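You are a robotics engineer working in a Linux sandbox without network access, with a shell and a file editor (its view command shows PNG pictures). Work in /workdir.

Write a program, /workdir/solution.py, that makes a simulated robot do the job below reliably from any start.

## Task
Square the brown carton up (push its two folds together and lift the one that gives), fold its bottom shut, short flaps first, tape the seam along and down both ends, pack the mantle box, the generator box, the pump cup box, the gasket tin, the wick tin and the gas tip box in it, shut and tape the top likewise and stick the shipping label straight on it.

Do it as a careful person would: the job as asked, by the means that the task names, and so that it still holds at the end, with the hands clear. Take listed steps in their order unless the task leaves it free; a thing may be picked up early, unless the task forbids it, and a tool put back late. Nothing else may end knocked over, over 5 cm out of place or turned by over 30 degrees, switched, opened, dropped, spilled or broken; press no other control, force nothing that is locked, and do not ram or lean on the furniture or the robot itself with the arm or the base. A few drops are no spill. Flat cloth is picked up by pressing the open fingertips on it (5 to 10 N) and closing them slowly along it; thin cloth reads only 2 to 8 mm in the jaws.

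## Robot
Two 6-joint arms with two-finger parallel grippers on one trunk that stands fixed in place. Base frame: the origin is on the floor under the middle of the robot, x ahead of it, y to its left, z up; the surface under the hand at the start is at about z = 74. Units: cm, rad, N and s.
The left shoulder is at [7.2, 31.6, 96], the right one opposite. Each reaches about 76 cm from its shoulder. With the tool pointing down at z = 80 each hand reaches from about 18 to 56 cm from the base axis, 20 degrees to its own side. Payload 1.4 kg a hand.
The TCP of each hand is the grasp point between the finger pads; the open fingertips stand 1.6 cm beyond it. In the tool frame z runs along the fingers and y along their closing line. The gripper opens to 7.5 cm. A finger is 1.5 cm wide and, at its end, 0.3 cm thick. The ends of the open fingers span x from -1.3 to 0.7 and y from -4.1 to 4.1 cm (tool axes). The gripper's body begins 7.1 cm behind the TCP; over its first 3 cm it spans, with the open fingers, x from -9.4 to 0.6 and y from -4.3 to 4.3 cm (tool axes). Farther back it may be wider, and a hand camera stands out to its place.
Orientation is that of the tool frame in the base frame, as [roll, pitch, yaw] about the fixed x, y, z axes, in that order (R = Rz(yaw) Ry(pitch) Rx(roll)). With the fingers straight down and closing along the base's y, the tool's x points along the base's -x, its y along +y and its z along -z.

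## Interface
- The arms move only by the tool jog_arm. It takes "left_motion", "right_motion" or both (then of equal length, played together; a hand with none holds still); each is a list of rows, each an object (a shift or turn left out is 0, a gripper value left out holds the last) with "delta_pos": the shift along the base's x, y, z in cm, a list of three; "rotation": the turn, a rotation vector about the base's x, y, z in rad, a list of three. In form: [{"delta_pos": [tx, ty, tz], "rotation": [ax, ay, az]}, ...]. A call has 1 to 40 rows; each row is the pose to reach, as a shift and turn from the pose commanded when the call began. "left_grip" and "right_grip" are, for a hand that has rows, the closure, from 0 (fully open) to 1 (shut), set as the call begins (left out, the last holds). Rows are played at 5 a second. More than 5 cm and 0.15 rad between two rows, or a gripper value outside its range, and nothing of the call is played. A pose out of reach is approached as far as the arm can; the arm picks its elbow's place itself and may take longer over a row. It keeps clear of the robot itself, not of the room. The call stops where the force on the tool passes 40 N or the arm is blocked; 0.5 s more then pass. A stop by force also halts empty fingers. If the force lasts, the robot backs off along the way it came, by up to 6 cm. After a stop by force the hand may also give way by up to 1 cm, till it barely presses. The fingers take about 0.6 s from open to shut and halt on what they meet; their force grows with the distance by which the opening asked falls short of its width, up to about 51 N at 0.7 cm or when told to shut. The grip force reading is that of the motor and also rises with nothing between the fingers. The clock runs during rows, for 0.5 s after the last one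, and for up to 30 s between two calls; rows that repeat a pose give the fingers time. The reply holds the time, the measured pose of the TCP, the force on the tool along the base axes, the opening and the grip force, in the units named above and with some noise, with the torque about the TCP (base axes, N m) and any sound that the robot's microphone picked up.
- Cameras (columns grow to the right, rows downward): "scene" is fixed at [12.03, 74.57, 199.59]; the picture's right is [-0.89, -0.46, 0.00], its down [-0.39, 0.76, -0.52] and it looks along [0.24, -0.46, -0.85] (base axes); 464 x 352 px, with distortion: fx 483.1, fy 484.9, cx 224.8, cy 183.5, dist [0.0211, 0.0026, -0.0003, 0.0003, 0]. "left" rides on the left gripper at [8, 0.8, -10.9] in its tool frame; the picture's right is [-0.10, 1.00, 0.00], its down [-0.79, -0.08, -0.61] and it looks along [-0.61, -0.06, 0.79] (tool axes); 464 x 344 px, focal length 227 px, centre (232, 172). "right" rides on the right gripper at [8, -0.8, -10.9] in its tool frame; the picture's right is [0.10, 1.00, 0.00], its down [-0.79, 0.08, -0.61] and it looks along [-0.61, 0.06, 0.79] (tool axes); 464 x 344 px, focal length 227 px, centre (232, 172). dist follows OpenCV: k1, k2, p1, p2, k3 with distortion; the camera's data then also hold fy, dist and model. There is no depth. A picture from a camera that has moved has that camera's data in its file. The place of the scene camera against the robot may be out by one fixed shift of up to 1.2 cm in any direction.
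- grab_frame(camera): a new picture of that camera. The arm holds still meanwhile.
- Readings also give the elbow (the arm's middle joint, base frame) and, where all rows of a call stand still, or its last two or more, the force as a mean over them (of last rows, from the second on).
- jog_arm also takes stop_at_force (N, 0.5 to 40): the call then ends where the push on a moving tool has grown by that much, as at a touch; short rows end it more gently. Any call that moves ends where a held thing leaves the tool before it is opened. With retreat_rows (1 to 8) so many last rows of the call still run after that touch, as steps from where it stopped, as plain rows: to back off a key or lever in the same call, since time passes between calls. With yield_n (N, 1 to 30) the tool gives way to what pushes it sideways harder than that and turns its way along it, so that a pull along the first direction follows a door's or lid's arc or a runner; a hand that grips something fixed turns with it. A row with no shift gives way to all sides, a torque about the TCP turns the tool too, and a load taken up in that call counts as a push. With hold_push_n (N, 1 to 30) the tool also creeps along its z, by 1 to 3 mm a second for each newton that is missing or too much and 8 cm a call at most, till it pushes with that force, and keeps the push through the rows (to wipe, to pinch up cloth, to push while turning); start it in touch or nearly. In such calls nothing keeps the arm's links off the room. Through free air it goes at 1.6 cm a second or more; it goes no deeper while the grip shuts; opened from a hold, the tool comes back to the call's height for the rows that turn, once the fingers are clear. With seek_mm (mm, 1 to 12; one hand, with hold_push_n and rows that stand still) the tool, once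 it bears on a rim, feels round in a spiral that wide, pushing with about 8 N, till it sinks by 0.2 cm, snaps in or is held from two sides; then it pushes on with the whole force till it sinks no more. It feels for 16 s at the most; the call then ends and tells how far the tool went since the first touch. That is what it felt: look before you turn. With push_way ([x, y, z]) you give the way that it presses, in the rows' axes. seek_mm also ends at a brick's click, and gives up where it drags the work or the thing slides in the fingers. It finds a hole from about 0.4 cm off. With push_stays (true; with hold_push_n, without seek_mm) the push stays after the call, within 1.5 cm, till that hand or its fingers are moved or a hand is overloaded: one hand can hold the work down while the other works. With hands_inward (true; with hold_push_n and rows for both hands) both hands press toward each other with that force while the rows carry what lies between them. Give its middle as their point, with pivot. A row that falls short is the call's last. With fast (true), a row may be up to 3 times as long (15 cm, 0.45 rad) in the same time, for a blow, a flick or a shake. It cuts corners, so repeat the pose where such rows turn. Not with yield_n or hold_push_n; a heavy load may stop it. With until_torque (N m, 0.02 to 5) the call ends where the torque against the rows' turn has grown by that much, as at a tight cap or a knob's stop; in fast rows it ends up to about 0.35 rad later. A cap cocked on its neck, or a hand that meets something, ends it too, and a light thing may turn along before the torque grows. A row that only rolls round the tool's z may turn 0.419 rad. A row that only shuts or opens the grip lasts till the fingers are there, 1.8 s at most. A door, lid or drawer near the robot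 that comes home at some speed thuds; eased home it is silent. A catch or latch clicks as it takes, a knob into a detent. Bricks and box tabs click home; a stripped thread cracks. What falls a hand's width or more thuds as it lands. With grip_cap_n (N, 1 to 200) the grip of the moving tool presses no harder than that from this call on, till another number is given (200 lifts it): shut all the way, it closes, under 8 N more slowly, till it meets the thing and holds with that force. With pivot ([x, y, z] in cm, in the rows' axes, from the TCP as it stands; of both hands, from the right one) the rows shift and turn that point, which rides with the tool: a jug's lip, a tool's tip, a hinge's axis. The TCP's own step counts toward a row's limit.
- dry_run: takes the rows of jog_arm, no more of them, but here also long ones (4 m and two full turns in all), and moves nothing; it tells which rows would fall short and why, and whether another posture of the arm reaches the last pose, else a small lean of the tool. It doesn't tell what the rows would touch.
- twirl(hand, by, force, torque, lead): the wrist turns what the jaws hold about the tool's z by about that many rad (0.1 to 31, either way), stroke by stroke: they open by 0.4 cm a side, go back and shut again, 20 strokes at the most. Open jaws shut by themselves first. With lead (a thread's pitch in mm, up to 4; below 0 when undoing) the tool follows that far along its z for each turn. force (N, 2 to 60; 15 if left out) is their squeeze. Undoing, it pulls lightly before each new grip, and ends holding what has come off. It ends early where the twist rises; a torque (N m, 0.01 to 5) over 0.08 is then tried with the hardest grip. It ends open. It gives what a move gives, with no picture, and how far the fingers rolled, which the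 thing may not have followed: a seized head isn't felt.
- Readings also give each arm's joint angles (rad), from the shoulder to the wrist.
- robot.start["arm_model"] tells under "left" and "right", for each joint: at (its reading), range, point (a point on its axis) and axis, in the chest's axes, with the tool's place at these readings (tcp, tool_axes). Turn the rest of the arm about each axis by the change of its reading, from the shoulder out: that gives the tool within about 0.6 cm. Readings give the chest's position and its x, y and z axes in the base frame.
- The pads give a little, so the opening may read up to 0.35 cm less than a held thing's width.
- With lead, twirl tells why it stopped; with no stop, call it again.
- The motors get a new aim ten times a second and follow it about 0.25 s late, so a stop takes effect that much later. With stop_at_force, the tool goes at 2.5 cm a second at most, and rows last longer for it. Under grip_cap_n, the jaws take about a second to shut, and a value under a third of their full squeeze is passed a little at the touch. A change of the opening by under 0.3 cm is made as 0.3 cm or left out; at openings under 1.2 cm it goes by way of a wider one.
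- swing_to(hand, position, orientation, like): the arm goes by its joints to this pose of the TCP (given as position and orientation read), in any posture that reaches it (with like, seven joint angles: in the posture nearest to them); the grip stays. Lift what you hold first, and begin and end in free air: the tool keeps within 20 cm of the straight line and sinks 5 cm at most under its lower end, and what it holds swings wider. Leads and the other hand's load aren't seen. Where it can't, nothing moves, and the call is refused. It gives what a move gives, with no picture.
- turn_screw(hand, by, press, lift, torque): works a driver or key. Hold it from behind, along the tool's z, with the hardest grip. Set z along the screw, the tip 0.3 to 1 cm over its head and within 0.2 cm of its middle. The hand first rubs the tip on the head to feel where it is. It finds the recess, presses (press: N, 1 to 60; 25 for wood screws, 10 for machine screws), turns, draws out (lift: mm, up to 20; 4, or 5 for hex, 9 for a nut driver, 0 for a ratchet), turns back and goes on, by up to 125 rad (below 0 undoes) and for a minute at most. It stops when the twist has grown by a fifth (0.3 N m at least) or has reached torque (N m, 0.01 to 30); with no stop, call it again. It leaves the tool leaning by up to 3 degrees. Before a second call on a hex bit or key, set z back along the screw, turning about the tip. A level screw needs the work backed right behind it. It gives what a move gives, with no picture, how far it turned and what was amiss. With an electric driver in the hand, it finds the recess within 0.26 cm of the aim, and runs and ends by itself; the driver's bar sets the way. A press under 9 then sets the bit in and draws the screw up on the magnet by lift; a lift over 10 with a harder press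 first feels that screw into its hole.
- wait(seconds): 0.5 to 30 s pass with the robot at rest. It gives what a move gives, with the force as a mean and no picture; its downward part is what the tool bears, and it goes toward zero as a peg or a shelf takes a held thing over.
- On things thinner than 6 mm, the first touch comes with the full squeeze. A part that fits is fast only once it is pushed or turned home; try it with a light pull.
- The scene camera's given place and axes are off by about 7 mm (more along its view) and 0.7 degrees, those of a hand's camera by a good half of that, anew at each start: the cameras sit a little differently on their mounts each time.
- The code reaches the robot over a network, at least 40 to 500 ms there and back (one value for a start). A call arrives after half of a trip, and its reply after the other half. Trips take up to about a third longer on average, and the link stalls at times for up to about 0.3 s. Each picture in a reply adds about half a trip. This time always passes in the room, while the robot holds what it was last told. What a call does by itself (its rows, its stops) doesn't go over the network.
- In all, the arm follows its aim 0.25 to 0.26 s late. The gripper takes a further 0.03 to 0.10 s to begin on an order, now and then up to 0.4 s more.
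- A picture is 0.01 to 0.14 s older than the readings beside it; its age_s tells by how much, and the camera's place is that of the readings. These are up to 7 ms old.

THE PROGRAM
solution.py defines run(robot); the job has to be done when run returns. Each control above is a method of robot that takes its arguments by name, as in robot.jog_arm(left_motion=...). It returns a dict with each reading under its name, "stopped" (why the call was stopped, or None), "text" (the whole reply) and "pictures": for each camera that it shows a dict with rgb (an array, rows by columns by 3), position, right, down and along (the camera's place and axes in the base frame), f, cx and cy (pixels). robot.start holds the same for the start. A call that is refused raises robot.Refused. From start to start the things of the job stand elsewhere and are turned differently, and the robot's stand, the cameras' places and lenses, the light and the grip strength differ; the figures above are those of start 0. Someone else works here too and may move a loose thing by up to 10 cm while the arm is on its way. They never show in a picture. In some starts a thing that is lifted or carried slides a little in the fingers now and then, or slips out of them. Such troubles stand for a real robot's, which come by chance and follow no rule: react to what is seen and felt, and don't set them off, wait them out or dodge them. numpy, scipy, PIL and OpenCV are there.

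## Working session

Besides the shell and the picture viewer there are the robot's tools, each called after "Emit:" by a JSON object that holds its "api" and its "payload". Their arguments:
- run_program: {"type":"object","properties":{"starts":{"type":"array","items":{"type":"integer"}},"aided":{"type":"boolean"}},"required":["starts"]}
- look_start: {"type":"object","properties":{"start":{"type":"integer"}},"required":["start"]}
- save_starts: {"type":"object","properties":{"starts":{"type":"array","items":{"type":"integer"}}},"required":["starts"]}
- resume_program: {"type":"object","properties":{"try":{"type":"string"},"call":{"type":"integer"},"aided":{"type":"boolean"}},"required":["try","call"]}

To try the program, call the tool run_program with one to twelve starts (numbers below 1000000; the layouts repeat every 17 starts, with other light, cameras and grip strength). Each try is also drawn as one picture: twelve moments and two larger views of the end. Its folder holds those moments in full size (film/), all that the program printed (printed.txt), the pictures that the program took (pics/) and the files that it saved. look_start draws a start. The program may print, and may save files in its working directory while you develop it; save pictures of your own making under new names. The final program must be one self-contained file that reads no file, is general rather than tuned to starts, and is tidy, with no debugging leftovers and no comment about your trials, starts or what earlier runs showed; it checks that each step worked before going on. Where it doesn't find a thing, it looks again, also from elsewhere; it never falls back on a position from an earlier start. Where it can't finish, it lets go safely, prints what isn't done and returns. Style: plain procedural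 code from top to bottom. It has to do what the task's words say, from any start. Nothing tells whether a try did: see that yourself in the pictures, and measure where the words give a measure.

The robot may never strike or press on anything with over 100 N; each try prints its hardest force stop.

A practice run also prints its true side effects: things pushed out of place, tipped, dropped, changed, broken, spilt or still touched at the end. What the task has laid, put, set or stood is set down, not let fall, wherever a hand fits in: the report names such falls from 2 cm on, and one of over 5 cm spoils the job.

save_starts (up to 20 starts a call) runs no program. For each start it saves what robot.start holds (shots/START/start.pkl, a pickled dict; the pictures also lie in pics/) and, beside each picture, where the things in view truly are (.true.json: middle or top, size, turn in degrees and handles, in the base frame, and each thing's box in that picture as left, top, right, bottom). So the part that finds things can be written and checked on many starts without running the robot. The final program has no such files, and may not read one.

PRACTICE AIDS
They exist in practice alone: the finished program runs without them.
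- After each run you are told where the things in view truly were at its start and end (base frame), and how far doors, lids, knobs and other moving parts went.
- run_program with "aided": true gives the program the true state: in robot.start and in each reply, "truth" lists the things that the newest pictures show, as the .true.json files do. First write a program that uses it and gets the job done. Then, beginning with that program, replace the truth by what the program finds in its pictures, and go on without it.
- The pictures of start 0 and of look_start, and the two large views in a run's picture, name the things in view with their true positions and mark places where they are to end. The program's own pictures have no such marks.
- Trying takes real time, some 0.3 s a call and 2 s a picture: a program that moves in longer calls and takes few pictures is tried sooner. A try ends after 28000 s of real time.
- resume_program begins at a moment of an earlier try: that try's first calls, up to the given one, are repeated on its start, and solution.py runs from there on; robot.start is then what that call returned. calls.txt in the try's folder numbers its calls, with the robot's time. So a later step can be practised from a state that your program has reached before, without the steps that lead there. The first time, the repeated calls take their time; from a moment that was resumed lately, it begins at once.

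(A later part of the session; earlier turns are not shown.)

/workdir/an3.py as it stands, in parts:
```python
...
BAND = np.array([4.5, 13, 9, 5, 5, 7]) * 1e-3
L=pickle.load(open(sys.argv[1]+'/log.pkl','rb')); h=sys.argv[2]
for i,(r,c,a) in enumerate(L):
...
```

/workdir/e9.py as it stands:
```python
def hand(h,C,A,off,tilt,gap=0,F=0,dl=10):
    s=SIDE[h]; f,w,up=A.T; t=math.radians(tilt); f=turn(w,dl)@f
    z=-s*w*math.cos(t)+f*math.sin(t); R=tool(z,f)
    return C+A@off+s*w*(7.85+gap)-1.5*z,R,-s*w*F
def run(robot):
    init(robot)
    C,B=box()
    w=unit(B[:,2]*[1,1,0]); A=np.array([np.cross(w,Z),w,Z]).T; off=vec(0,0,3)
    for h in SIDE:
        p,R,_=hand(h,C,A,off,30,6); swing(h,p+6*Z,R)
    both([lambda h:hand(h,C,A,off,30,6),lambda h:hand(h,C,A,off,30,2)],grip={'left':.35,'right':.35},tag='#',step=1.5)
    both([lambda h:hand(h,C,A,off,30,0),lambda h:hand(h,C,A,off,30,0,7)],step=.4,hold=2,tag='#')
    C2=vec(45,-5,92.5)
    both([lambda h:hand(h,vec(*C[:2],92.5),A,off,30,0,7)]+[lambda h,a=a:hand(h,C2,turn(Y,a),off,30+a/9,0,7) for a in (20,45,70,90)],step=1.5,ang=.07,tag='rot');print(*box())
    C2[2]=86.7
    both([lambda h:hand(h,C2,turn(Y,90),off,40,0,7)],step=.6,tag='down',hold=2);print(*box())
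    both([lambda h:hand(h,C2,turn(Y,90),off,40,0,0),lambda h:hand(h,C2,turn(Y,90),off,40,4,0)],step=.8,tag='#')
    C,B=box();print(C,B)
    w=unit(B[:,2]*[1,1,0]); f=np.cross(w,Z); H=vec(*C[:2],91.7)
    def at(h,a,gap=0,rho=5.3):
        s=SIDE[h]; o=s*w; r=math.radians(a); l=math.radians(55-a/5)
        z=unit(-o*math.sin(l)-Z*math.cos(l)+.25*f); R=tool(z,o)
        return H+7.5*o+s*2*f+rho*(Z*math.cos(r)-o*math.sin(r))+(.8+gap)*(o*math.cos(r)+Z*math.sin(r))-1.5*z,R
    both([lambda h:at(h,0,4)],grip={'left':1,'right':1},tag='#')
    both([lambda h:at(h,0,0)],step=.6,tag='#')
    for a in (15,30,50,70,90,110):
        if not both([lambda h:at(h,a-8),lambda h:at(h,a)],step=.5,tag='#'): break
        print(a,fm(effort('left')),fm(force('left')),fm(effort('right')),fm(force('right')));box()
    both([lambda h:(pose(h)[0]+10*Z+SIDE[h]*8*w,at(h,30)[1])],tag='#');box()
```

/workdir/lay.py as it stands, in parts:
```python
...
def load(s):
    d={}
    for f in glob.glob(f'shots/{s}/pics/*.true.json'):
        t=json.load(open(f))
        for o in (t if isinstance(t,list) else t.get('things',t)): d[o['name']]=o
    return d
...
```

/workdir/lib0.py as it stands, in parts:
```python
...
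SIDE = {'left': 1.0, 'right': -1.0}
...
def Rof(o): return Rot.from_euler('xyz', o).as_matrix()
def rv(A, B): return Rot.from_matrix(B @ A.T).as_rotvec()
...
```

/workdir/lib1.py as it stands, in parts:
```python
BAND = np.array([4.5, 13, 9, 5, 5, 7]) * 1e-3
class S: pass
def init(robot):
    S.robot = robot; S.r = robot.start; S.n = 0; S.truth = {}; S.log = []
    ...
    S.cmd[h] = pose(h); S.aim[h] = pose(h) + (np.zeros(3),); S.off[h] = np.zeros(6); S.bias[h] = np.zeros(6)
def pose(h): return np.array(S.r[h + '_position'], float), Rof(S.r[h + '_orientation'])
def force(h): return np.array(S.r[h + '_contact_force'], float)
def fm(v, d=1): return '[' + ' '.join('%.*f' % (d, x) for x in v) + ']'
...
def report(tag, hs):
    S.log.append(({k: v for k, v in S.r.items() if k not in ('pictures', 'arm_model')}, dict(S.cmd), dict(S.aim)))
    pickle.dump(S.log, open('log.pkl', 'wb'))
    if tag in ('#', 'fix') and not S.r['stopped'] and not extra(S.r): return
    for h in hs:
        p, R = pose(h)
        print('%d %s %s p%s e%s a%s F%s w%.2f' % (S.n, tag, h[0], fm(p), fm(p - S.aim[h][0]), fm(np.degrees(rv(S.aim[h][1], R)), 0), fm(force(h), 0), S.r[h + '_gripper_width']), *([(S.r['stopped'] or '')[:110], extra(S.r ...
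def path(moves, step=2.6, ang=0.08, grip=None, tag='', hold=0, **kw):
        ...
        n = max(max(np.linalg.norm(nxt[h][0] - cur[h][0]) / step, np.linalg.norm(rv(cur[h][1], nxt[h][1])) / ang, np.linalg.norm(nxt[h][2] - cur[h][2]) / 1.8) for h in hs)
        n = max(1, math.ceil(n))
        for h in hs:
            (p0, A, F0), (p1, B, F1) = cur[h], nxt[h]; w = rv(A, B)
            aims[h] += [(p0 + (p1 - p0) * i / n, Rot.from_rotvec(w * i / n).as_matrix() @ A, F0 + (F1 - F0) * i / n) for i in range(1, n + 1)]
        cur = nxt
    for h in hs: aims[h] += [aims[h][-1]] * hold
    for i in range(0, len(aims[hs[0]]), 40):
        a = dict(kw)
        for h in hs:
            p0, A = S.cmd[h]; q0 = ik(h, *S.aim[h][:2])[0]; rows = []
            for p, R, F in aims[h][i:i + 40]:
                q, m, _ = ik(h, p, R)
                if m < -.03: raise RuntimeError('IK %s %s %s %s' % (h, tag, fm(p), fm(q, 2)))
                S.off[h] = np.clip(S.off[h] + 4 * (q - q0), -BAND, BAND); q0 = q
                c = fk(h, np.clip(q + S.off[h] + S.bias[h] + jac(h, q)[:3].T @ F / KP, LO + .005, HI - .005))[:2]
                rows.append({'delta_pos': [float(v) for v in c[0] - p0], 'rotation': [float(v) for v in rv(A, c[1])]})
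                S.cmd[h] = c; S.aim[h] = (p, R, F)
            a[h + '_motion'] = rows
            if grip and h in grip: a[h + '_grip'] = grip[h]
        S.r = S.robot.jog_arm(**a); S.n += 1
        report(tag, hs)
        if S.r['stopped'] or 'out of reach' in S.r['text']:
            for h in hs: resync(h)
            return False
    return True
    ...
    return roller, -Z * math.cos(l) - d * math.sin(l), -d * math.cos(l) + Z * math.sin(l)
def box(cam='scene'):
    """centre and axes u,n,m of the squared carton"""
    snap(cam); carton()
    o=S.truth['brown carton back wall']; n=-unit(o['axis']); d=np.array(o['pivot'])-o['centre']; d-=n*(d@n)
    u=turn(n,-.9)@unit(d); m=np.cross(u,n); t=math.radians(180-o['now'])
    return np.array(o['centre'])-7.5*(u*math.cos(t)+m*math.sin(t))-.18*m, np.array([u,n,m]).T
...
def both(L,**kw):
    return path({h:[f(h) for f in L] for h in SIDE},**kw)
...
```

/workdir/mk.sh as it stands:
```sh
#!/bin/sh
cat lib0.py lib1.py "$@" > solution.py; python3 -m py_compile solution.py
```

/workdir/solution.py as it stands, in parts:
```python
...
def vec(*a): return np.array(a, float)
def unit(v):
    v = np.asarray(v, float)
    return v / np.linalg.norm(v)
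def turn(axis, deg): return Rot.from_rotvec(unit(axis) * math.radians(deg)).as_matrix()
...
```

Emit:
{"api": "resume_program", "payload": {"try": "runs/042_start1", "call": 48, "aided": true}}

```text
start 1: the program crashed; ended at 93 s after 3 calls; force stops 0; side effects: none; picture: runs/046_start1/film.png
truly, at the start (base frame, cm): brown carton middle [51.4, 10.1, 74.2], turned -88.0 degrees; mantle box middle [43.4, 39.2, 76.7], turned 67.0 degrees; brown carton inside top [46.9, 9.9, 81.8], turned -88.0 degrees; generator box middle [63.7, 32.1, 76.4], turned 68.0 degrees; pump cup box middle [47.1, 49.1, 76.6], turned 72.0 degrees; gasket tin middle [53.0, 35.1, 76.4], turned 67.0 degrees; wick tin middle [56.9, 45.4, 76.8], turned 72.0 degrees; gas tip box middle [67.6, 42.4, 76.5], turned 72.0 degrees; shipping label middle [54.4, -39.9, 82.7], turned -89.0 degrees; brown carton back bottom flap middle [43.0, -5.2, 75.1], turned to 0.0 degrees (shut 90.0, open 0.0); brown carton front bottom flap middle [42.5, 9.8, 74.2], turned to 0.0 degrees (shut 90.0, open 0.0); brown carton left bottom flap middle [42.8, 13.3, 74.8], turned to 0.0 degrees (shut 90.0, open 0.0); brown carton back wall middle [51.9, -4.9, 75.1], turned to 178.0 degrees (shut 90.0, open 0.0); brown carton left wall middle [51.3, 13.6, 74.8], turned to 2.0 degrees (shut 90.0, open 0.0); brown carton back top flap middle [60.7, -4.7, 75.1], turned to 0.0 degrees (shut 90.0, open 0.0); red tape gun middle [53.5, -24.4, 78.1], turned 1.0 degrees
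truly, at the end (base frame, cm): brown carton middle [50.1, -3.2, 85.4], turned -100.0 degrees; mantle box middle [43.4, 39.2, 76.7], turned 67.0 degrees; generator box middle [63.7, 32.1, 76.4], turned 68.0 degrees; pump cup box middle [47.1, 49.1, 76.6], turned 72.0 degrees; gasket tin middle [53.0, 35.1, 76.4], turned 67.0 degrees; wick tin middle [56.9, 45.4, 76.8], turned 72.0 degrees; gas tip box middle [67.6, 42.4, 76.5], turned 72.0 degrees; shipping label middle [54.4, -39.9, 82.7], turned -89.0 degrees; brown carton back wall middle [52.9, 11.9, 85.3], turned to 87.8 degrees (shut 90.0, open 0.0); brown carton back bottom flap middle [44.3, 14.0, 85.4], turned to -8.3 degrees (shut 90.0, open 0.0); brown carton front bottom flap middle [41.4, -1.6, 85.4], turned to -0.0 degrees (shut 90.0, open 0.0); brown carton right wall middle [51.4, 3.9, 96.5], turned to 92.2 degrees (shut 90.0, open 0.0); brown carton front top flap middle [58.9, -4.8, 85.4], turned to 1.1 degrees (shut 90.0, open 0.0); brown carton right bottom flap middle [43.1, 5.5, 96.6], turned to -1.2 degrees (shut 90.0, open 0.0); brown carton back top flap middle [61.7, 10.4, 85.4], turned to -1.2 degrees (shut 90.0, open 0.0); brown carton right top flap middle [59.8, 2.4, 96.5], turned to 0.9 degrees (shut 90.0, open 0.0)
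truly, parts that move: brown carton back bottom flap turns from 90 (shut) to 0 (open) degrees: 0 at the start, -16 to 0 on the way, -8.3 at the end; brown carton front bottom flap turns from 90 (shut) to 0 (open) degrees: 0 at the start, 0 to 0 on the way, -0 at the end; brown carton left bottom flap turns from 90 (shut) to 0 (open) degrees: 0 at the start, 0 to 1.3 on the way, 1.3 at the end; brown carton back wall turns from 90 (shut) to 0 (open) degrees: 178 at the start, 61.1 to 178 on the way, 87.8 at the end; brown carton left wall turns from 90 (shut) to 0 (open) degrees: 2 at the start, 2 to 118.9 on the way, 92.2 at the end; brown carton back top flap turns from 90 (shut) to 0 (open) degrees: 0 at the start, -1.2 to 0 on the way, -1.2 at the end; brown carton right bottom flap turns from 90 (shut) to 0 (open) degrees: -1.2 at the start, -1.2 to -1.2 on the way, -1.2 at the end; brown carton right wall turns from 90 (shut) to 0 (open) degrees: 118.9 at the start, 92.2 to 118.9 on the way, 92.2 at the end
   T 1 bbf=-8 rbf=-1 bw=88 rw=92 | carton [50.1 -3.2 85.4] y-100 t88 | gun [53.5 -24.4 78.1] y1 t0
2 swing l p[53.3 19.6 94.2] e[-0.2 0.3 -0.2] a[-0 1 1] F[-4 -1 2] w5.26  
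3 swing r p[48.4 -10.5 94.9] e[0.3 -0.1 0.5] a[1 -0 -1] F[1 -0 1] w0.00  
Traceback (most recent call last):
  File "solution.py", line 208, in run
    both([lambda h:hand(h,C,A,off,30,6),lambda h:hand(h,C,A,off,30,2)],grip={'left':.35,'right':.35},tag='#',step=1.5)
    ~~~~^^^^^^^^^^^^^^^^^^^^^^^^^^^^^^^^^^^^^^^^^^^^^^^^^^^^^^^^^^^^^^^^^^^^^^^^^^^^^^^^^^^^^^^^^^^^^^^^^^^^^^^^^^^^^^
  File "solution.py", line 193, in both
    return path({h:[f(h) for f in L] for h in SIDE},**kw)
  File "solution.py", line 115, in path
    if m < -.03: raise RuntimeError('IK %s %s %s %s' % (h, tag, fm(p), fm(q, 2)))
                 ^^^^^^^^^^^^^^^^^^^^^^^^^^^^^^^^^^^^^^^^^^^^^^^^^^^^^^^^^^^^^^^^
RuntimeError: IK right # [48.0 -10.4 88.4] [0.33 0.70 2.55 -1.57 1.03 -1.47]
```

```bash
cd /workdir; cat > fake.py <<'E'
"""kinematic stand-in: python3 fake.py [run folder [log index]] ; reports IK margins"""
import sys,pickle,numpy as np
g={}; exec(open('solution.py').read(),g); g['FAKE']=True
from scipy.spatial.transform import Rotation as Rot
st=pickle.load(open('shots/1/start.pkl','rb'))
if len(sys.argv)>1:
    st=dict(st,**pickle.load(open(sys.argv[1]+'/log.pkl','rb'))[int(sys.argv[2]) if len(sys.argv)>2 else -1][0])
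st['text']='';st['stopped']=None
class Robot:
    start=st
    def put(self):
        S=g['S']; r=dict(S.r)
        for h in g['SIDE']:
            r[h+'_position']=list(S.aim[h][0]); r[h+'_orientation']=list(Rot.from_matrix(S.aim[h][1]).as_euler('xyz'))
        return r
    def jog_arm(self,**a): return self.put()
    def wait(self,**a): return self.put()
    def swing_to(self,hand,position,orientation,like):
        return dict(g['S'].r,**{hand+'_position':position,hand+'_orientation':orientation})
    def grab_frame(self,camera): return {'pictures':st['pictures'],'truth':[]}
g['report']=lambda tag,hs:None
g['run'](Robot())
E
python3 - <<'E'
s=open('/workdir/lib1.py').read()
s=s.replace("class S: pass","class S: pass\nFAKE = False")
s=s.replace("""                if m < -.03: raise RuntimeError('IK %s %s %s %s' % (h, tag, fm(p), fm(q, 2)))""","""                if FAKE and m < worst[0]: worst = (m, h, p, q)
                if m < -.03 and not FAKE: raise RuntimeError('IK %s %s %s %s' % (h, tag, fm(p), fm(q, 2)))""")
s=s.replace("        a = dict(kw)\n","        a = dict(kw); worst = (9,)\n")
s=s.replace("        S.r = S.robot.jog_arm(**a); S.n += 1\n","        if FAKE and worst[0] < .08: print('MARGIN %.2f' % worst[0], worst[1], tag, S.n, fm(worst[2]), fm(worst[3], 2))\n        S.r = S.robot.jog_arm(**a); S.n += 1\n")
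s=s.replace("""def box(cam='scene'):
    \"\"\"centre and axes u,n,m of the squared carton\"\"\"
""","""def box(cam='scene',guess=None):
    \"\"\"centre and axes u,n,m of the squared carton\"\"\"
    if FAKE: return guess or (vec(45,-5,86.7),np.array([X,-Z,Y]).T)
""")
open('/workdir/lib1.py','w').write(s)
s=open('/workdir/e9.py').read()
s=s.replace("    C,B=box()\n    w=unit(B[:,2]*[1,1,0]); A=","    C,B=box(guess=(vec(51.5,4.35,85.3),turn(Z,-10.5)@np.array([Z,X,Y]).T))\n    w=unit(B[:,2]*[1,1,0]); A=").replace("off=vec(0,0,3)","off=vec(0,0,5)").replace("dl=10","dl=12").replace("C2=vec(45,-5,92.5)","C2=vec(43,-5,92.5)").replace("30+a/9","30").replace("off,40","off,30")
open('/workdir/e9.py','w').write(s)
E
./mk.sh e9.py; python3 fake.py runs/046_start1 | grep -i margin
```

```text
(no output)
```

Emit:
{"api": "resume_program", "payload": {"try": "runs/042_start1", "call": 48, "aided": true}}

```text
start 1: the program ran to its end; ended at 132 s after 27 calls; force stops 0; side effects: none; picture: runs/047_start1/film.png
truly, at the start (base frame, cm): brown carton middle [51.4, 10.1, 74.2], turned -88.0 degrees; mantle box middle [43.4, 39.2, 76.7], turned 67.0 degrees; brown carton inside top [46.9, 9.9, 81.8], turned -88.0 degrees; generator box middle [63.7, 32.1, 76.4], turned 68.0 degrees; pump cup box middle [47.1, 49.1, 76.6], turned 72.0 degrees; gasket tin middle [53.0, 35.1, 76.4], turned 67.0 degrees; wick tin middle [56.9, 45.4, 76.8], turned 72.0 degrees; gas tip box middle [67.6, 42.4, 76.5], turned 72.0 degrees; shipping label middle [54.4, -39.9, 82.7], turned -89.0 degrees; brown carton back bottom flap middle [43.0, -5.2, 75.1], turned to 0.0 degrees (shut 90.0, open 0.0); brown carton front bottom flap middle [42.5, 9.8, 74.2],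 turned to 0.0 degrees (shut 90.0, open 0.0); brown carton left bottom flap middle [42.8, 13.3, 74.8], turned to 0.0 degrees (shut 90.0, open 0.0); brown carton back wall middle [51.9, -4.9, 75.1], turned to 178.0 degrees (shut 90.0, open 0.0); brown carton left wall middle [51.3, 13.6, 74.8], turned to 2.0 degrees (shut 90.0, open 0.0); brown carton back top flap middle [60.7, -4.7, 75.1], turned to 0.0 degrees (shut 90.0, open 0.0); red tape gun middle [53.5, -24.4, 78.1], turned 1.0 degrees
truly, at the end (base frame, cm): brown carton middle [46.1, -9.6, 83.3], turned 89.0 degrees; mantle box middle [43.4, 39.2, 76.7], turned 67.0 degrees; brown carton inside top [41.7, -3.5, 78.7], turned 89.0 degrees; generator box middle [63.7, 32.1, 76.4], turned 68.0 degrees; pump cup box middle [47.1, 49.1, 76.6], turned 72.0 degrees; gasket tin middle [53.0, 35.1, 76.4], turned 67.0 degrees; wick tin middle [56.9, 45.4, 76.8], turned 72.0 degrees; gas tip box middle [67.6, 42.4, 76.5], turned 72.0 degrees; shipping label middle [54.4, -39.9, 82.7], turned -89.0 degrees; brown carton right wall middle [46.3, 4.7, 92.1], turned to 52.7 degrees (shut 90.0, open 0.0); brown carton right top flap middle [54.8, 4.6, 92.0], turned to 0.9 degrees (shut 90.0, open 0.0); brown carton right bottom flap middle [37.8, 4.7, 92.2], turned to -1.0 degrees (shut 90.0, open 0.0); brown carton front bottom flap middle [37.3, -9.5, 83.3], turned to 1.1 degrees (shut 90.0, open 0.0); brown carton back wall middle [46.3, 5.7, 83.0], turned to 127.3 degrees (shut 90.0, open 0.0); brown carton back top flap middle [55.1, 5.6, 82.9], turned to -0.7 degrees (shut 90.0, open 0.0); brown carton front top flap middle [55.0, -9.7, 83.2], turned to 0.7 degrees (shut 90.0, open 0.0)
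truly, parts that move: brown carton back bottom flap turns from 90 (shut) to 0 (open) degrees: 0 at the start, -16 to 0 on the way, -8.3 at the end; brown carton front bottom flap turns from 90 (shut) to 0 (open) degrees: 0 at the start, 0 to 1.1 on the way, 1.1 at the end; brown carton left bottom flap turns from 90 (shut) to 0 (open) degrees: 0 at the start, 0 to 1.3 on the way, 1.3 at the end; brown carton back wall turns from 90 (shut) to 0 (open) degrees: 178 at the start, 61.1 to 178 on the way, 127.3 at the end; brown carton left wall turns from 90 (shut) to 0 (open) degrees: 2 at the start, 2 to 118.9 on the way, 41.5 at the end; brown carton back top flap turns from 90 (shut) to 0 (open) degrees: 0 at the start, -1.2 to 0 on the way, -0.7 at the end; brown carton right bottom flap turns from 90 (shut) to 0 (open) degrees: -1.2 at the start, -1.2 to -1 on the way, -1 at the end; brown carton right wall turns from 90 (shut) to 0 (open) degrees: 118.9 at the start, 41.4 to 118.9 on the way, 52.7 at the end
   T 1 bbf=-8 rbf=-1 bw=88 rw=92 | carton [50.1 -3.2 85.4] y-100 t88 | gun [53.5 -24.4 78.1] y1 t0
2 swing l p[53.4 19.6 96.5] e[-0.2 0.3 0.0] a[0 1 1] F[-5 -0 3] w5.26  
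3 swing r p[48.4 -10.5 97.0] e[0.3 -0.1 0.5] a[0 -0 -1] F[3 0 0] w0.00  
6 rot l p[47.5 2.3 94.0] e[-0.6 -1.9 0.8] a[-3 -1 -2] F[2 1 0] w4.87
6 rot r p[47.7 -11.7 94.6] e[-0.4 2.4 1.3] a[5 -0 2] F[-11 1 -1] w4.86  
   T 7 bw=139 btf=-1 rw=41 bbf=-8 rtf=1 ftf=1 rbf=-1 | carton [45.4 -11.2 85.1] y89 t98
[45.58 -5.29 89.87] [[ 0.    1.    0.02]
 [ 0.14 -0.02  0.99]
 [ 0.99 -0.   -0.14]]
8 down l p[47.5 2.4 88.2] e[-0.7 -1.8 0.8] a[-3 0 -2] F[-0 2 2] w4.87
8 down r p[47.8 -11.8 88.7] e[-0.4 2.3 1.2] a[5 0 2] F[0 -1 2] w4.86  
   T 9 bw=138 ftf=1 btf=-1 bbf=-8 lw=42 fbf=1 rw=42 | carton [45.5 -10.6 85.0] y88 t102
[45.61 -4.5  89.47] [[ 0.01  1.    0.03]
 [ 0.21 -0.03  0.98]
 [ 0.98 -0.   -0.21]]
   T 11 bw=103 ftf=1 btf=-1 fbf=1 bbf=-8 rw=77 | carton [45.7 -12.8 85.1] y91 t103 | gun [53.5 -24.4 78.1] y1 t0
[45.58 -5.07 85.  ] [[-0.    1.   -0.01]
 [ 0.22  0.01  0.97]
 [ 0.97 -0.   -0.22]]
15 [-0.8 0.8 0.3] [-3.2 2.3 -2.4] [0.3 0.1 -0.5] [2.4 -2.0 1.4]
   T 15 rw=77 rtf=1 rbf=-1 bw=103 fbf=1 btf=-1 ftf=1 | carton [45.7 -12.8 85.1] y91 t103
30 [0.2 0.1 -0.5] [0.0 2.0 0.0] [0.2 -0.1 -0.2] [-2.0 -1.5 -0.3]
   T 17 rw=77 rtf=1 rbf=-1 fbf=1 bw=103 btf=-1 ftf=1 | carton [45.7 -12.8 85.1] y91 t103
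50 [-0.1 0.4 -0.1] [-3.6 2.3 0.0] [0.2 -0.1 -0.3] [-5.2 -2.4 -2.3]
   T 19 rw=73 rtf=1 rbf=-1 bw=107 fbf=1 btf=-1 ftf=1 | carton [45.6 -12.1 85.0] y91 t107
70 [0.2 0.1 -0.6] [-5.0 3.4 -1.6] [0.2 0.3 -0.5] [-3.4 -2.6 -1.6]
   T 21 rw=66 rtf=1 rbf=-1 fbf=1 bw=114 btf=-1 ftf=1 | carton [45.6 -10.8 84.5] y91 t114
90 [0.6 -1.7 -2.6] [-4.3 7.7 1.0] [0.7 1.9 -1.8] [-4.3 -6.0 -2.1]
   T 23 rw=59 rtf=1 rbf=-1 fbf=1 bw=121 ftf=1 btf=-1 | carton [46.0 -10.5 83.9] y90 t121
110 [1.1 -4.2 -4.3] [-5.2 9.2 5.7] [0.8 2.1 -2.9] [-3.3 -6.0 -1.6]
   T 25 rw=53 rtf=1 fbf=1 rbf=-1 bw=127 ftf=1 btf=-1 | carton [46.1 -9.6 83.3] y89 t127
   T 27 rw=53 rtf=1 rbf=-1 fbf=1 bw=127 btf=-1 ftf=1 | carton [46.1 -9.6 83.3] y89 t127
```

View /workdir/runs/047_start1/film.png

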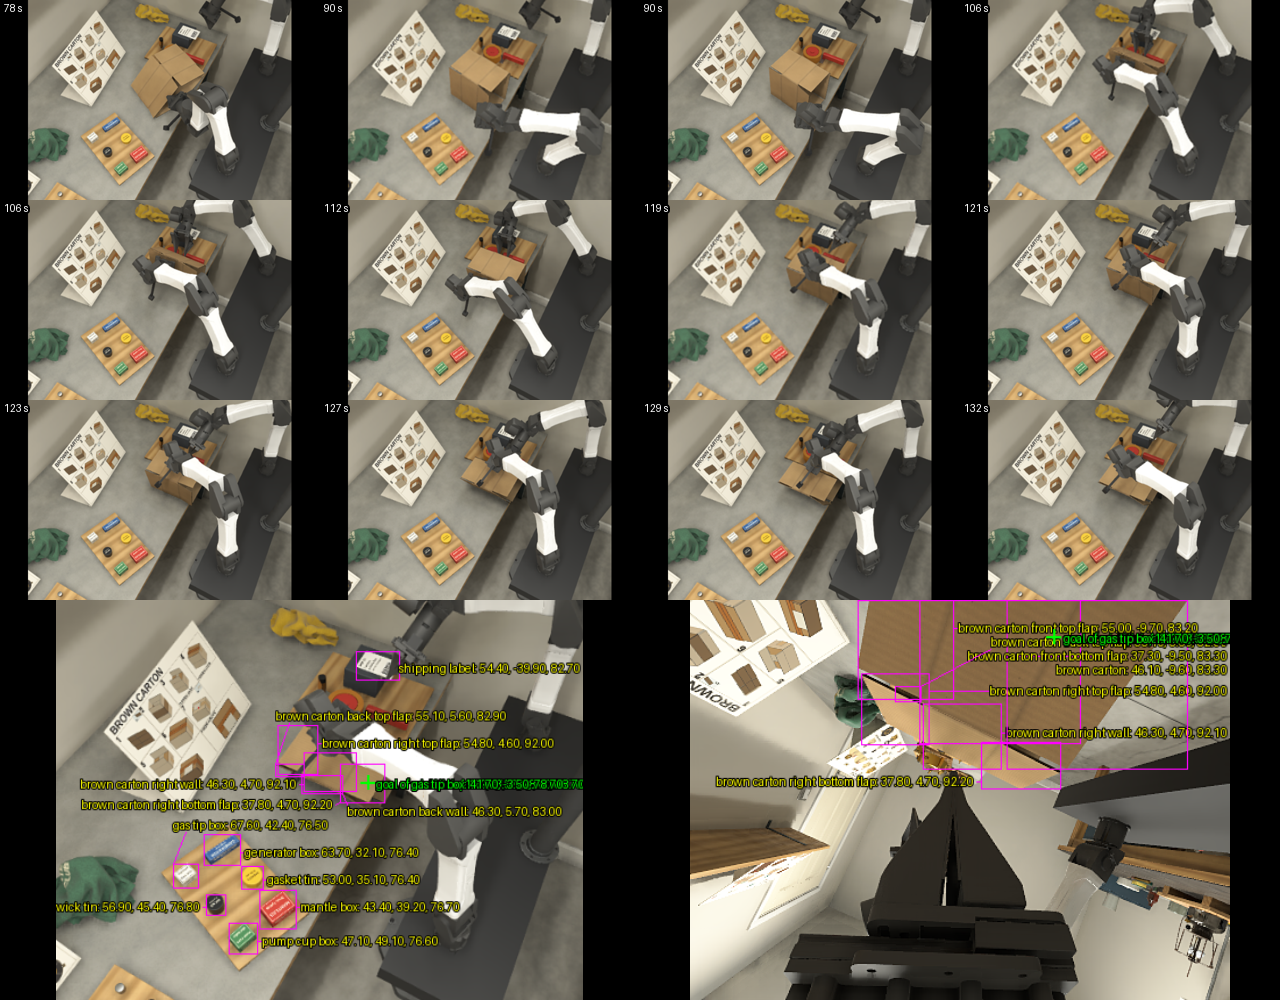

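```bash
cd /workdir; tail -29 runs/047_start1/calls.txt | tr '\n' ';'; for r in 040 041 042 043; do echo; echo $r; grep -v IK runs/${r}_start1/printed.txt | grep -v '^ *File\|\^' | cut -c1-150 | head -40; done
```

```text
47 84.3 s jog_arm;48 89.7 s jog_arm;49 89.9 s grab_frame;50 91.4 s swing_to;51 93.2 s swing_to;52 95.3 s jog_arm;53 98.2 s jog_arm;54 105.6 s jog_arm;55 105.8 s grab_frame;56 109.1 s jog_arm;57 109.3 s grab_frame;58 112.2 s jog_arm;59 112.4 s grab_frame;60 115.0 s jog_arm;61 117.1 s jog_arm;62 118.7 s jog_arm;63 118.9 s grab_frame;64 120.6 s jog_arm;65 120.8 s grab_frame;66 122.7 s jog_arm;67 122.9 s grab_frame;68 124.7 s jog_arm;69 125.0 s grab_frame;70 126.8 s jog_arm;71 127.0 s grab_frame;72 128.9 s jog_arm;73 129.2 s grab_frame;74 131.2 s jog_arm;75 131.4 s grab_frame;
040
1  l p[43.2 10.7 86.0] e[-0.4 -0.0 -0.3] a[-1 1 0] F[2 -1 1] w2.97  
   T 2 bbf=-9 bw=68 rbf=-1 lbf=1 rw=112 lw=112 | carton [48.7 -6.7 84.5] y-110 t68
Traceback (most recent call last):

041
1  l p[43.2 10.7 86.0] e[-0.4 -0.0 -0.3] a[-1 1 0] F[2 -1 1] w5.26  
   T 2 bbf=-9 bw=72 rbf=-1 lbf=1 rw=108 lw=108 | carton [49.0 -6.0 84.8] y-110 t73
3  l p[39.9 12.6 86.0] e[-0.4 -0.4 0.7] a[-3 -0 0] F[1 -2 -3] w5.26  
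   T 4 bbf=-8 rbf=-1 bw=77 lbf=1 rw=103 lw=103 | carton [49.6 -5.2 85.1] y-104 t77
   T 5 bbf=-8 rbf=-1 bw=77 lbf=1 rw=103 lw=103 | carton [49.6 -5.1 85.1] y-104 t77
   T 6 bbf=-8 rbf=-1 bw=78 lbf=1 rw=102 lw=102 | carton [49.6 -5.1 85.1] y-104 t77

042
1  l p[37.6 28.8 95.7] e[-0.3 0.2 -0.4] a[1 1 -0] F[-0 -3 0] w5.26  
   T 2 bbf=-8 rbf=-1 bw=88 rw=92 | carton [50.1 -3.2 85.4] y-100 t88 | gun [53.5 -24.4 78.1] y1 t0
   T 3 bbf=-8 rbf=-1 bw=88 rw=92 | carton [50.1 -3.2 85.4] y-100 t88 | gun [53.5 -24.4 78.1] y1 t0
{'name': 'brown carton right bottom flap', 'centre': [43.1, 5.5, 96.6], 'handles': [[39.7, 3.6, 96.7]], 'moves': 'turns', 'axis': [-0.18, -0.98, 0.0],
[-0.2 -1.0 0.0] [-1.0 0.2 0.0] [46.8 4.8 96.5]
Traceback (most recent call last):

043
3 0 r p[40.6 5.6 98.3] e[-0.1 0.1 0.3] a[0 -0 -0] F[2 1 2] w0.00  
   T 4 rbf=2 rw=92 bbf=-8 bw=88 rtf=1 lbf=1 ftf=1 | carton [50.1 -3.2 85.4] y-101 t88
5 15 r p[41.0 5.9 97.6] e[0.3 0.4 0.9] a[2 -1 -0] F[-1 0 6] w0.00  
   T 6 rbf=8 rw=91 bbf=-8 bw=89 rtf=1 lbf=1 ftf=1 | carton [50.3 -3.0 85.4] y-101 t89
7 30 r p[41.3 6.5 97.1] e[0.2 1.1 1.7] a[3 -2 0] F[-3 0 4] w0.00  
   T 8 rbf=12 rw=89 bbf=-8 bw=91 rtf=1 lbf=1 ftf=1 | carton [50.5 -2.7 85.4] y80 t91
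   T 10 rbf=2 rw=91 bbf=-8 bw=89 rtf=1 lbf=1 ftf=1 | carton [50.8 -3.1 85.4] y-100 t89
13 45 r p[42.2 6.8 96.4] e[0.3 1.5 2.1] a[4 -2 1] F[-1 2 6] w0.00  
   T 14 rbf=16 rw=86 bbf=-8 bw=94 rtf=1 lbf=1 | carton [52.1 -2.5 85.4] y81 t94
15 60 r p[43.2 6.5 95.4] e[0.3 1.5 2.0] a[4 -2 1] F[-4 -3 4] w0.00  
   T 16 rbf=26 rw=86 bbf=-8 bw=94 rtf=1 lbf=1 | carton [52.7 -2.7 85.4] y81 t94
   T 18 rbf=10 bbf=-8 rw=89 bw=91 lbf=1 rtf=1 | carton [53.3 -3.3 85.4] y80 t91
21 75 r p[43.9 4.8 92.6] e[-0.2 -0.0 -0.1] a[-0 0 -0] F[-5 -2 -0] w0.00  
   T 22 rbf=10 bbf=-8 rw=80 bw=100 lbf=1 rtf=1 | carton [57.7 -2.7 85.2] y93 t100
23 90 r p[45.2 4.6 92.5] e[-0.2 0.0 -0.0] a[-0 0 -0] F[-4 -4 -1] w0.00  
   T 24 rbf=10 bbf=-8 rw=78 bw=102 lbf=1 rtf=1 | carton [59.4 -2.5 85.2] y95 t102
   T 26 rbf=10 bbf=-8 rw=78 bw=102 lbf=1 rtf=1 | carton [59.4 -2.5 85.2] y96 t102
```

```bash
cd /workdir
python3 - <<'E'
s=open('/workdir/e9.py').read()
s=s.replace("{'left':.35,'right':.35}","{'left':0,'right':1}").replace(",0,7)",",0,4)").replace("off=vec(0,0,5)","off=vec(0,0,4)")
s=s.replace("""    both([lambda h:hand(h,vec(*C[:2],92.5),A,off,30,0,4)]+[lambda h,a=a:hand(h,C2,turn(Y,a),off,30,0,4) for a in (20,45,70,90)],step=1.5,ang=.07,tag='rot');print(*box())
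""","""    both([lambda h:hand(h,vec(*C[:2],92.5),A,off,30,0,4)],step=1,tag='#');box()
    for a in (10,30,50,70,90):
        both([lambda h:hand(h,C2,turn(Y,a),off,30,0,4)],step=1,ang=.05,tag='#');print(fm(box()[1][:,1],2))
""").replace("tag='down',hold=2);print(*box())","tag='#',hold=2);box()").replace("    w=unit(B[:,2]*[1,1,0]); f=","    if B[2,1]>-.9: return\n    w=unit(B[:,2]*[1,1,0]); f=")
s=s.replace("fm(force('left')),","").replace(",fm(force('right'))","")
open('/workdir/e9.py','w').write(s)
E
./mk.sh e9.py; python3 fake.py runs/046_start1 | grep -i margin
```

```text
MARGIN 0.05 right # 2 [48.0 -10.4 89.5] [0.33 0.61 2.56 -1.48 1.03 -1.45]
```

Emit:
{"api": "resume_program", "payload": {"try": "runs/042_start1", "call": 48, "aided": true}}

```text
start 1: the program ran to its end; ended at 121 s after 21 calls; force stops 0; side effects: none; picture: runs/048_start1/film.png
truly, at the start (base frame, cm): brown carton middle [51.4, 10.1, 74.2], turned -88.0 degrees; mantle box middle [43.4, 39.2, 76.7], turned 67.0 degrees; brown carton inside top [46.9, 9.9, 81.8], turned -88.0 degrees; generator box middle [63.7, 32.1, 76.4], turned 68.0 degrees; pump cup box middle [47.1, 49.1, 76.6], turned 72.0 degrees; gasket tin middle [53.0, 35.1, 76.4], turned 67.0 degrees; wick tin middle [56.9, 45.4, 76.8], turned 72.0 degrees; gas tip box middle [67.6, 42.4, 76.5], turned 72.0 degrees; shipping label middle [54.4, -39.9, 82.7], turned -89.0 degrees; brown carton back bottom flap middle [43.0, -5.2, 75.1], turned to 0.0 degrees (shut 90.0, open 0.0); brown carton front bottom flap middle [42.5, 9.8, 74.2], turned to 0.0 degrees (shut 90.0, open 0.0); brown carton left bottom flap middle [42.8, 13.3, 74.8], turned to 0.0 degrees (shut 90.0, open 0.0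); brown carton back wall middle [51.9, -4.9, 75.1], turned to 178.0 degrees (shut 90.0, open 0.0); brown carton left wall middle [51.3, 13.6, 74.8], turned to 2.0 degrees (shut 90.0, open 0.0); brown carton back top flap middle [60.7, -4.7, 75.1], turned to 0.0 degrees (shut 90.0, open 0.0); red tape gun middle [53.5, -24.4, 78.1], turned 1.0 degrees
truly, at the end (base frame, cm): brown carton middle [40.6, -13.4, 85.0], turned 92.0 degrees; mantle box middle [43.4, 39.2, 76.7], turned 67.0 degrees; brown carton inside top [35.9, -6.2, 83.0], turned 92.0 degrees; generator box middle [63.7, 32.1, 76.4], turned 68.0 degrees; pump cup box middle [47.1, 49.1, 76.6], turned 72.0 degrees; gasket tin middle [53.0, 35.1, 76.4], turned 67.0 degrees; wick tin middle [56.9, 45.4, 76.8], turned 72.0 degrees; gas tip box middle [67.6, 42.4, 76.5], turned 72.0 degrees; shipping label middle [54.4, -39.9, 82.7], turned -89.0 degrees; brown carton front top flap middle [49.4, -13.1, 85.0], turned to 1.1 degrees (shut 90.0, open 0.0); brown carton back top flap middle [49.0, 2.1, 84.9], turned to 1.2 degrees (shut 90.0, open 0.0); brown carton back wall middle [40.1, 1.9, 84.9], turned to 105.5 degrees (shut 90.0, open 0.0); brown carton right top flap middle [48.7, -2.6, 95.7], turned to 0.8 degrees (shut 90.0, open 0.0); red tape gun middle [53.5, -24.4, 78.1], turned 1.0 degrees; brown carton right wall middle [40.2, -2.8, 95.7], turned to 74.5 degrees (shut 90.0, open 0.0); brown carton front bottom flap middle [31.7, -13.7, 85.0], turned to -0.0 degrees (shut 90.0, open 0.0)
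truly, parts that move: brown carton back bottom flap turns from 90 (shut) to 0 (open) degrees: 0 at the start, -16 to 0 on the way, -8.3 at the end; brown carton front bottom flap turns from 90 (shut) to 0 (open) degrees: 0 at the start, 0 to 0 on the way, -0 at the end; brown carton left bottom flap turns from 90 (shut) to 0 (open) degrees: 0 at the start, 0 to 1.3 on the way, 1.3 at the end; brown carton back wall turns from 90 (shut) to 0 (open) degrees: 178 at the start, 61.1 to 178 on the way, 105.5 at the end; brown carton left wall turns from 90 (shut) to 0 (open) degrees: 2 at the start, 2 to 118.9 on the way, 59 at the end; brown carton back top flap turns from 90 (shut) to 0 (open) degrees: 0 at the start, -1.2 to 1.2 on the way, 1.2 at the end; brown carton right bottom flap turns from 90 (shut) to 0 (open) degrees: -1.2 at the start, -1.2 to -0.9 on the way, -0.9 at the end; brown carton right wall turns from 90 (shut) to 0 (open) degrees: 118.9 at the start, 58.7 to 118.9 on the way, 74.5 at the end
   T 1 bbf=-8 rbf=-1 bw=88 rw=92 | carton [50.1 -3.2 85.4] y-100 t88 | gun [53.5 -24.4 78.1] y1 t0
2 swing l p[53.4 19.6 95.3] e[-0.2 0.2 -0.2] a[-0 1 1] F[-4 -1 2] w5.26  
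3 swing r p[48.4 -10.6 96.0] e[0.3 -0.1 0.6] a[0 -0 -1] F[2 0 0] w0.00  
   T 7 bw=93 bbf=-8 ftf=1 rw=87 btf=-1 rbf=-1 | carton [50.0 -3.3 91.4] y-57 t89
   T 9 bw=93 bbf=-8 ftf=1 rw=87 btf=-1 rbf=-1 rtf=1 | carton [43.1 -12.9 91.9] y0 t90
[0.98 0.02 -0.18]
   T 11 bw=102 bbf=-8 rw=78 rbf=-1 btf=-1 ftf=1 rtf=1 | carton [44.0 -12.2 88.9] y-3 t86
[0.90 0.13 -0.41]
   T 13 bw=117 rw=63 rtf=1 ftf=1 bbf=-8 rbf=-1 | carton [40.1 -12.4 85.3] y85 t94
[1.00 -0.06 -0.00]
   T 15 btf=1 bw=121 rtf=1 rw=59 ftf=1 bbf=-8 rbf=-1 | carton [40.5 -12.4 85.2] y87 t97
[1.00 -0.05 -0.00]
   T 17 btf=1 bw=121 ftf=1 rtf=1 rw=59 bbf=-8 rbf=-1 | carton [40.4 -12.5 85.2] y89 t97
[1.00 -0.01 -0.00]
   T 19 btf=1 ftf=1 bw=121 rtf=1 ltf=1 rw=59 lw=59 | carton [40.4 -12.1 85.2] y90 t99
   T 21 ftf=1 btf=1 bw=106 rtf=1 rw=74 | carton [40.6 -13.4 85.0] y92 t106 | gun [53.5 -24.4 78.1] y1 t0
[40.33 -5.77 84.96] [[-0.01  1.   -0.03]
 [ 0.27  0.03  0.96]
 [ 0.96 -0.   -0.27]]
```

```bash
cd /workdir; ls runs/048_start1/pics/*.png; python3 - <<'E'
exec(open('lib0.py').read())
import glob
L=pickle.load(open('runs/048_start1/log.pkl','rb'))
for r,cmd,aim in L[3:]:
    print(*['%s p%s e%s c%s a%s F%s|'%(h[0],np.round(r[h+'_position'],1),np.round(r[h+'_position']-aim[h][0],1),np.round(cmd[h][0]-r[h+'_position'],1),np.round(np.degrees(rv(aim[h][1],Rof(r[h+'_orientation'])))),np.round(r[h+'_contact_force'])) for h in SIDE])
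fs=sorted(glob.glob('runs/048_start1/pics/*scene.png'))[-8:-4]
cv2.imwrite('v/m.png',np.hstack([cv2.resize(cv2.imread(f)[40:280,170:350],None,fx=2.5,fy=2.5,interpolation=cv2.INTER_CUBIC) for f in fs]))
E
```

```text
runs/048_start1/pics/065_scene.png
runs/048_start1/pics/073_scene.png
runs/048_start1/pics/075_scene.png
runs/048_start1/pics/077_scene.png
runs/048_start1/pics/079_scene.png
runs/048_start1/pics/081_scene.png
runs/048_start1/pics/083_scene.png
runs/048_start1/pics/085_scene.png
runs/048_start1/pics/087_scene.png
l p[52.3 13.5 89.2] e[-0.1  0.1 -0.2] c[-1.3 -1.8 -0.5] a[-0.  0.  0.] F[1. 6. 2.]| r p[49.2 -4.5 89.6] e[0.  0.  0.1] c[-0.7  1.8 -0. ] a[ 0. -0. -0.] F[-3. -6.  1.]|
l p[52.2 13.4 96.3] e[-0.2 -0.1 -0.3] c[-0.8 -1.6  1.2] a[-0.  1. -0.] F[ 0.  4. -2.]| r p[49.  -4.7 95.8] e[-0.2 -0.1 -0.9] c[-0.6  1.9  2.2] a[-1.  1. -0.] F[-2. -5. -4.]|
l p[42.8  4.  96.8] e[-0.2 -0.1  0.1] c[-1.  -1.2  0.5] a[-0. -0. -1.] F[ 4.  2. -2.]| r p[ 43.1 -14.5  96.2] e[ 0.1 -0.3 -0.5] c[-1.2  1.4  0.9] a[-0.  1. -1.] F[ 7. -2. -5.]|
l p[44.7  3.9 97.2] e[ 0.3 -0.3  0.8] c[-0.8 -1.  -0.4] a[-1. -2. -1.] F[-5.  4.  1.]| r p[ 44.5 -14.2  96.2] e[ 0.  -0.1 -0.3] c[-0.6  1.3  0.6] a[-0.  0. -1.] F[-4. -2. -2.]|
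l p[45.5  3.6 95.9] e[-0.2 -0.5  0.2] c[-0.3 -0.8  0.3] a[-1. -0. -1.] F[-3.  2.  1.]| r p[ 45.4 -13.5  96. ] e[-0.3  0.6  0.2] c[-0.1  0.6  0.1] a[1. 0. 1.] F[-6. -0. -1.]|
l p[46.5  3.5 94.7] e[-0.1 -0.6  0.1] c[-0.2 -0.7  0.4] a[-1. -1. -1.] F[-9.  3. -2.]| r p[ 46.3 -13.2  94.9] e[-0.3  0.9  0.3] c[0.1 0.3 0.1] a[1. 0. 1.] F[-2. -1.  1.]|
l p[47.   3.4 93.4] e[-0.2 -0.7  0.2] c[-0.  -0.5  0.2] a[-1. -0. -1.] F[-2.  0. -0.]| r p[ 47.  -13.3  93.6] e[-0.2  0.9  0.4] c[ 0.2  0.4 -0. ] a[ 2. -0.  1.] F[-12.   2.  -2.]|
l p[46.9  3.5 87.6] e[-0.3 -0.7  0.2] c[-0.3 -0.5 -0.2] a[-1. -0. -1.] F[1. 1. 1.]| r p[ 47.  -13.3  87.9] e[-0.2  0.9  0.4] c[-0.2  0.4 -0.5] a[ 2. -0.  1.] F[ 0. -1.  1.]|
l p[47.2  8.3 87.2] e[ 0.1  0.1 -0.2] c[ 0.2 -0.   0.6] a[0. 0. 0.] F[-2. -0. -1.]| r p[ 47.2 -18.1  87.5] e[0.  0.  0.1] c[ 0.1 -0.3 -0.5] a[ 0.  0. -0.] F[-5.  2.  1.]|
```

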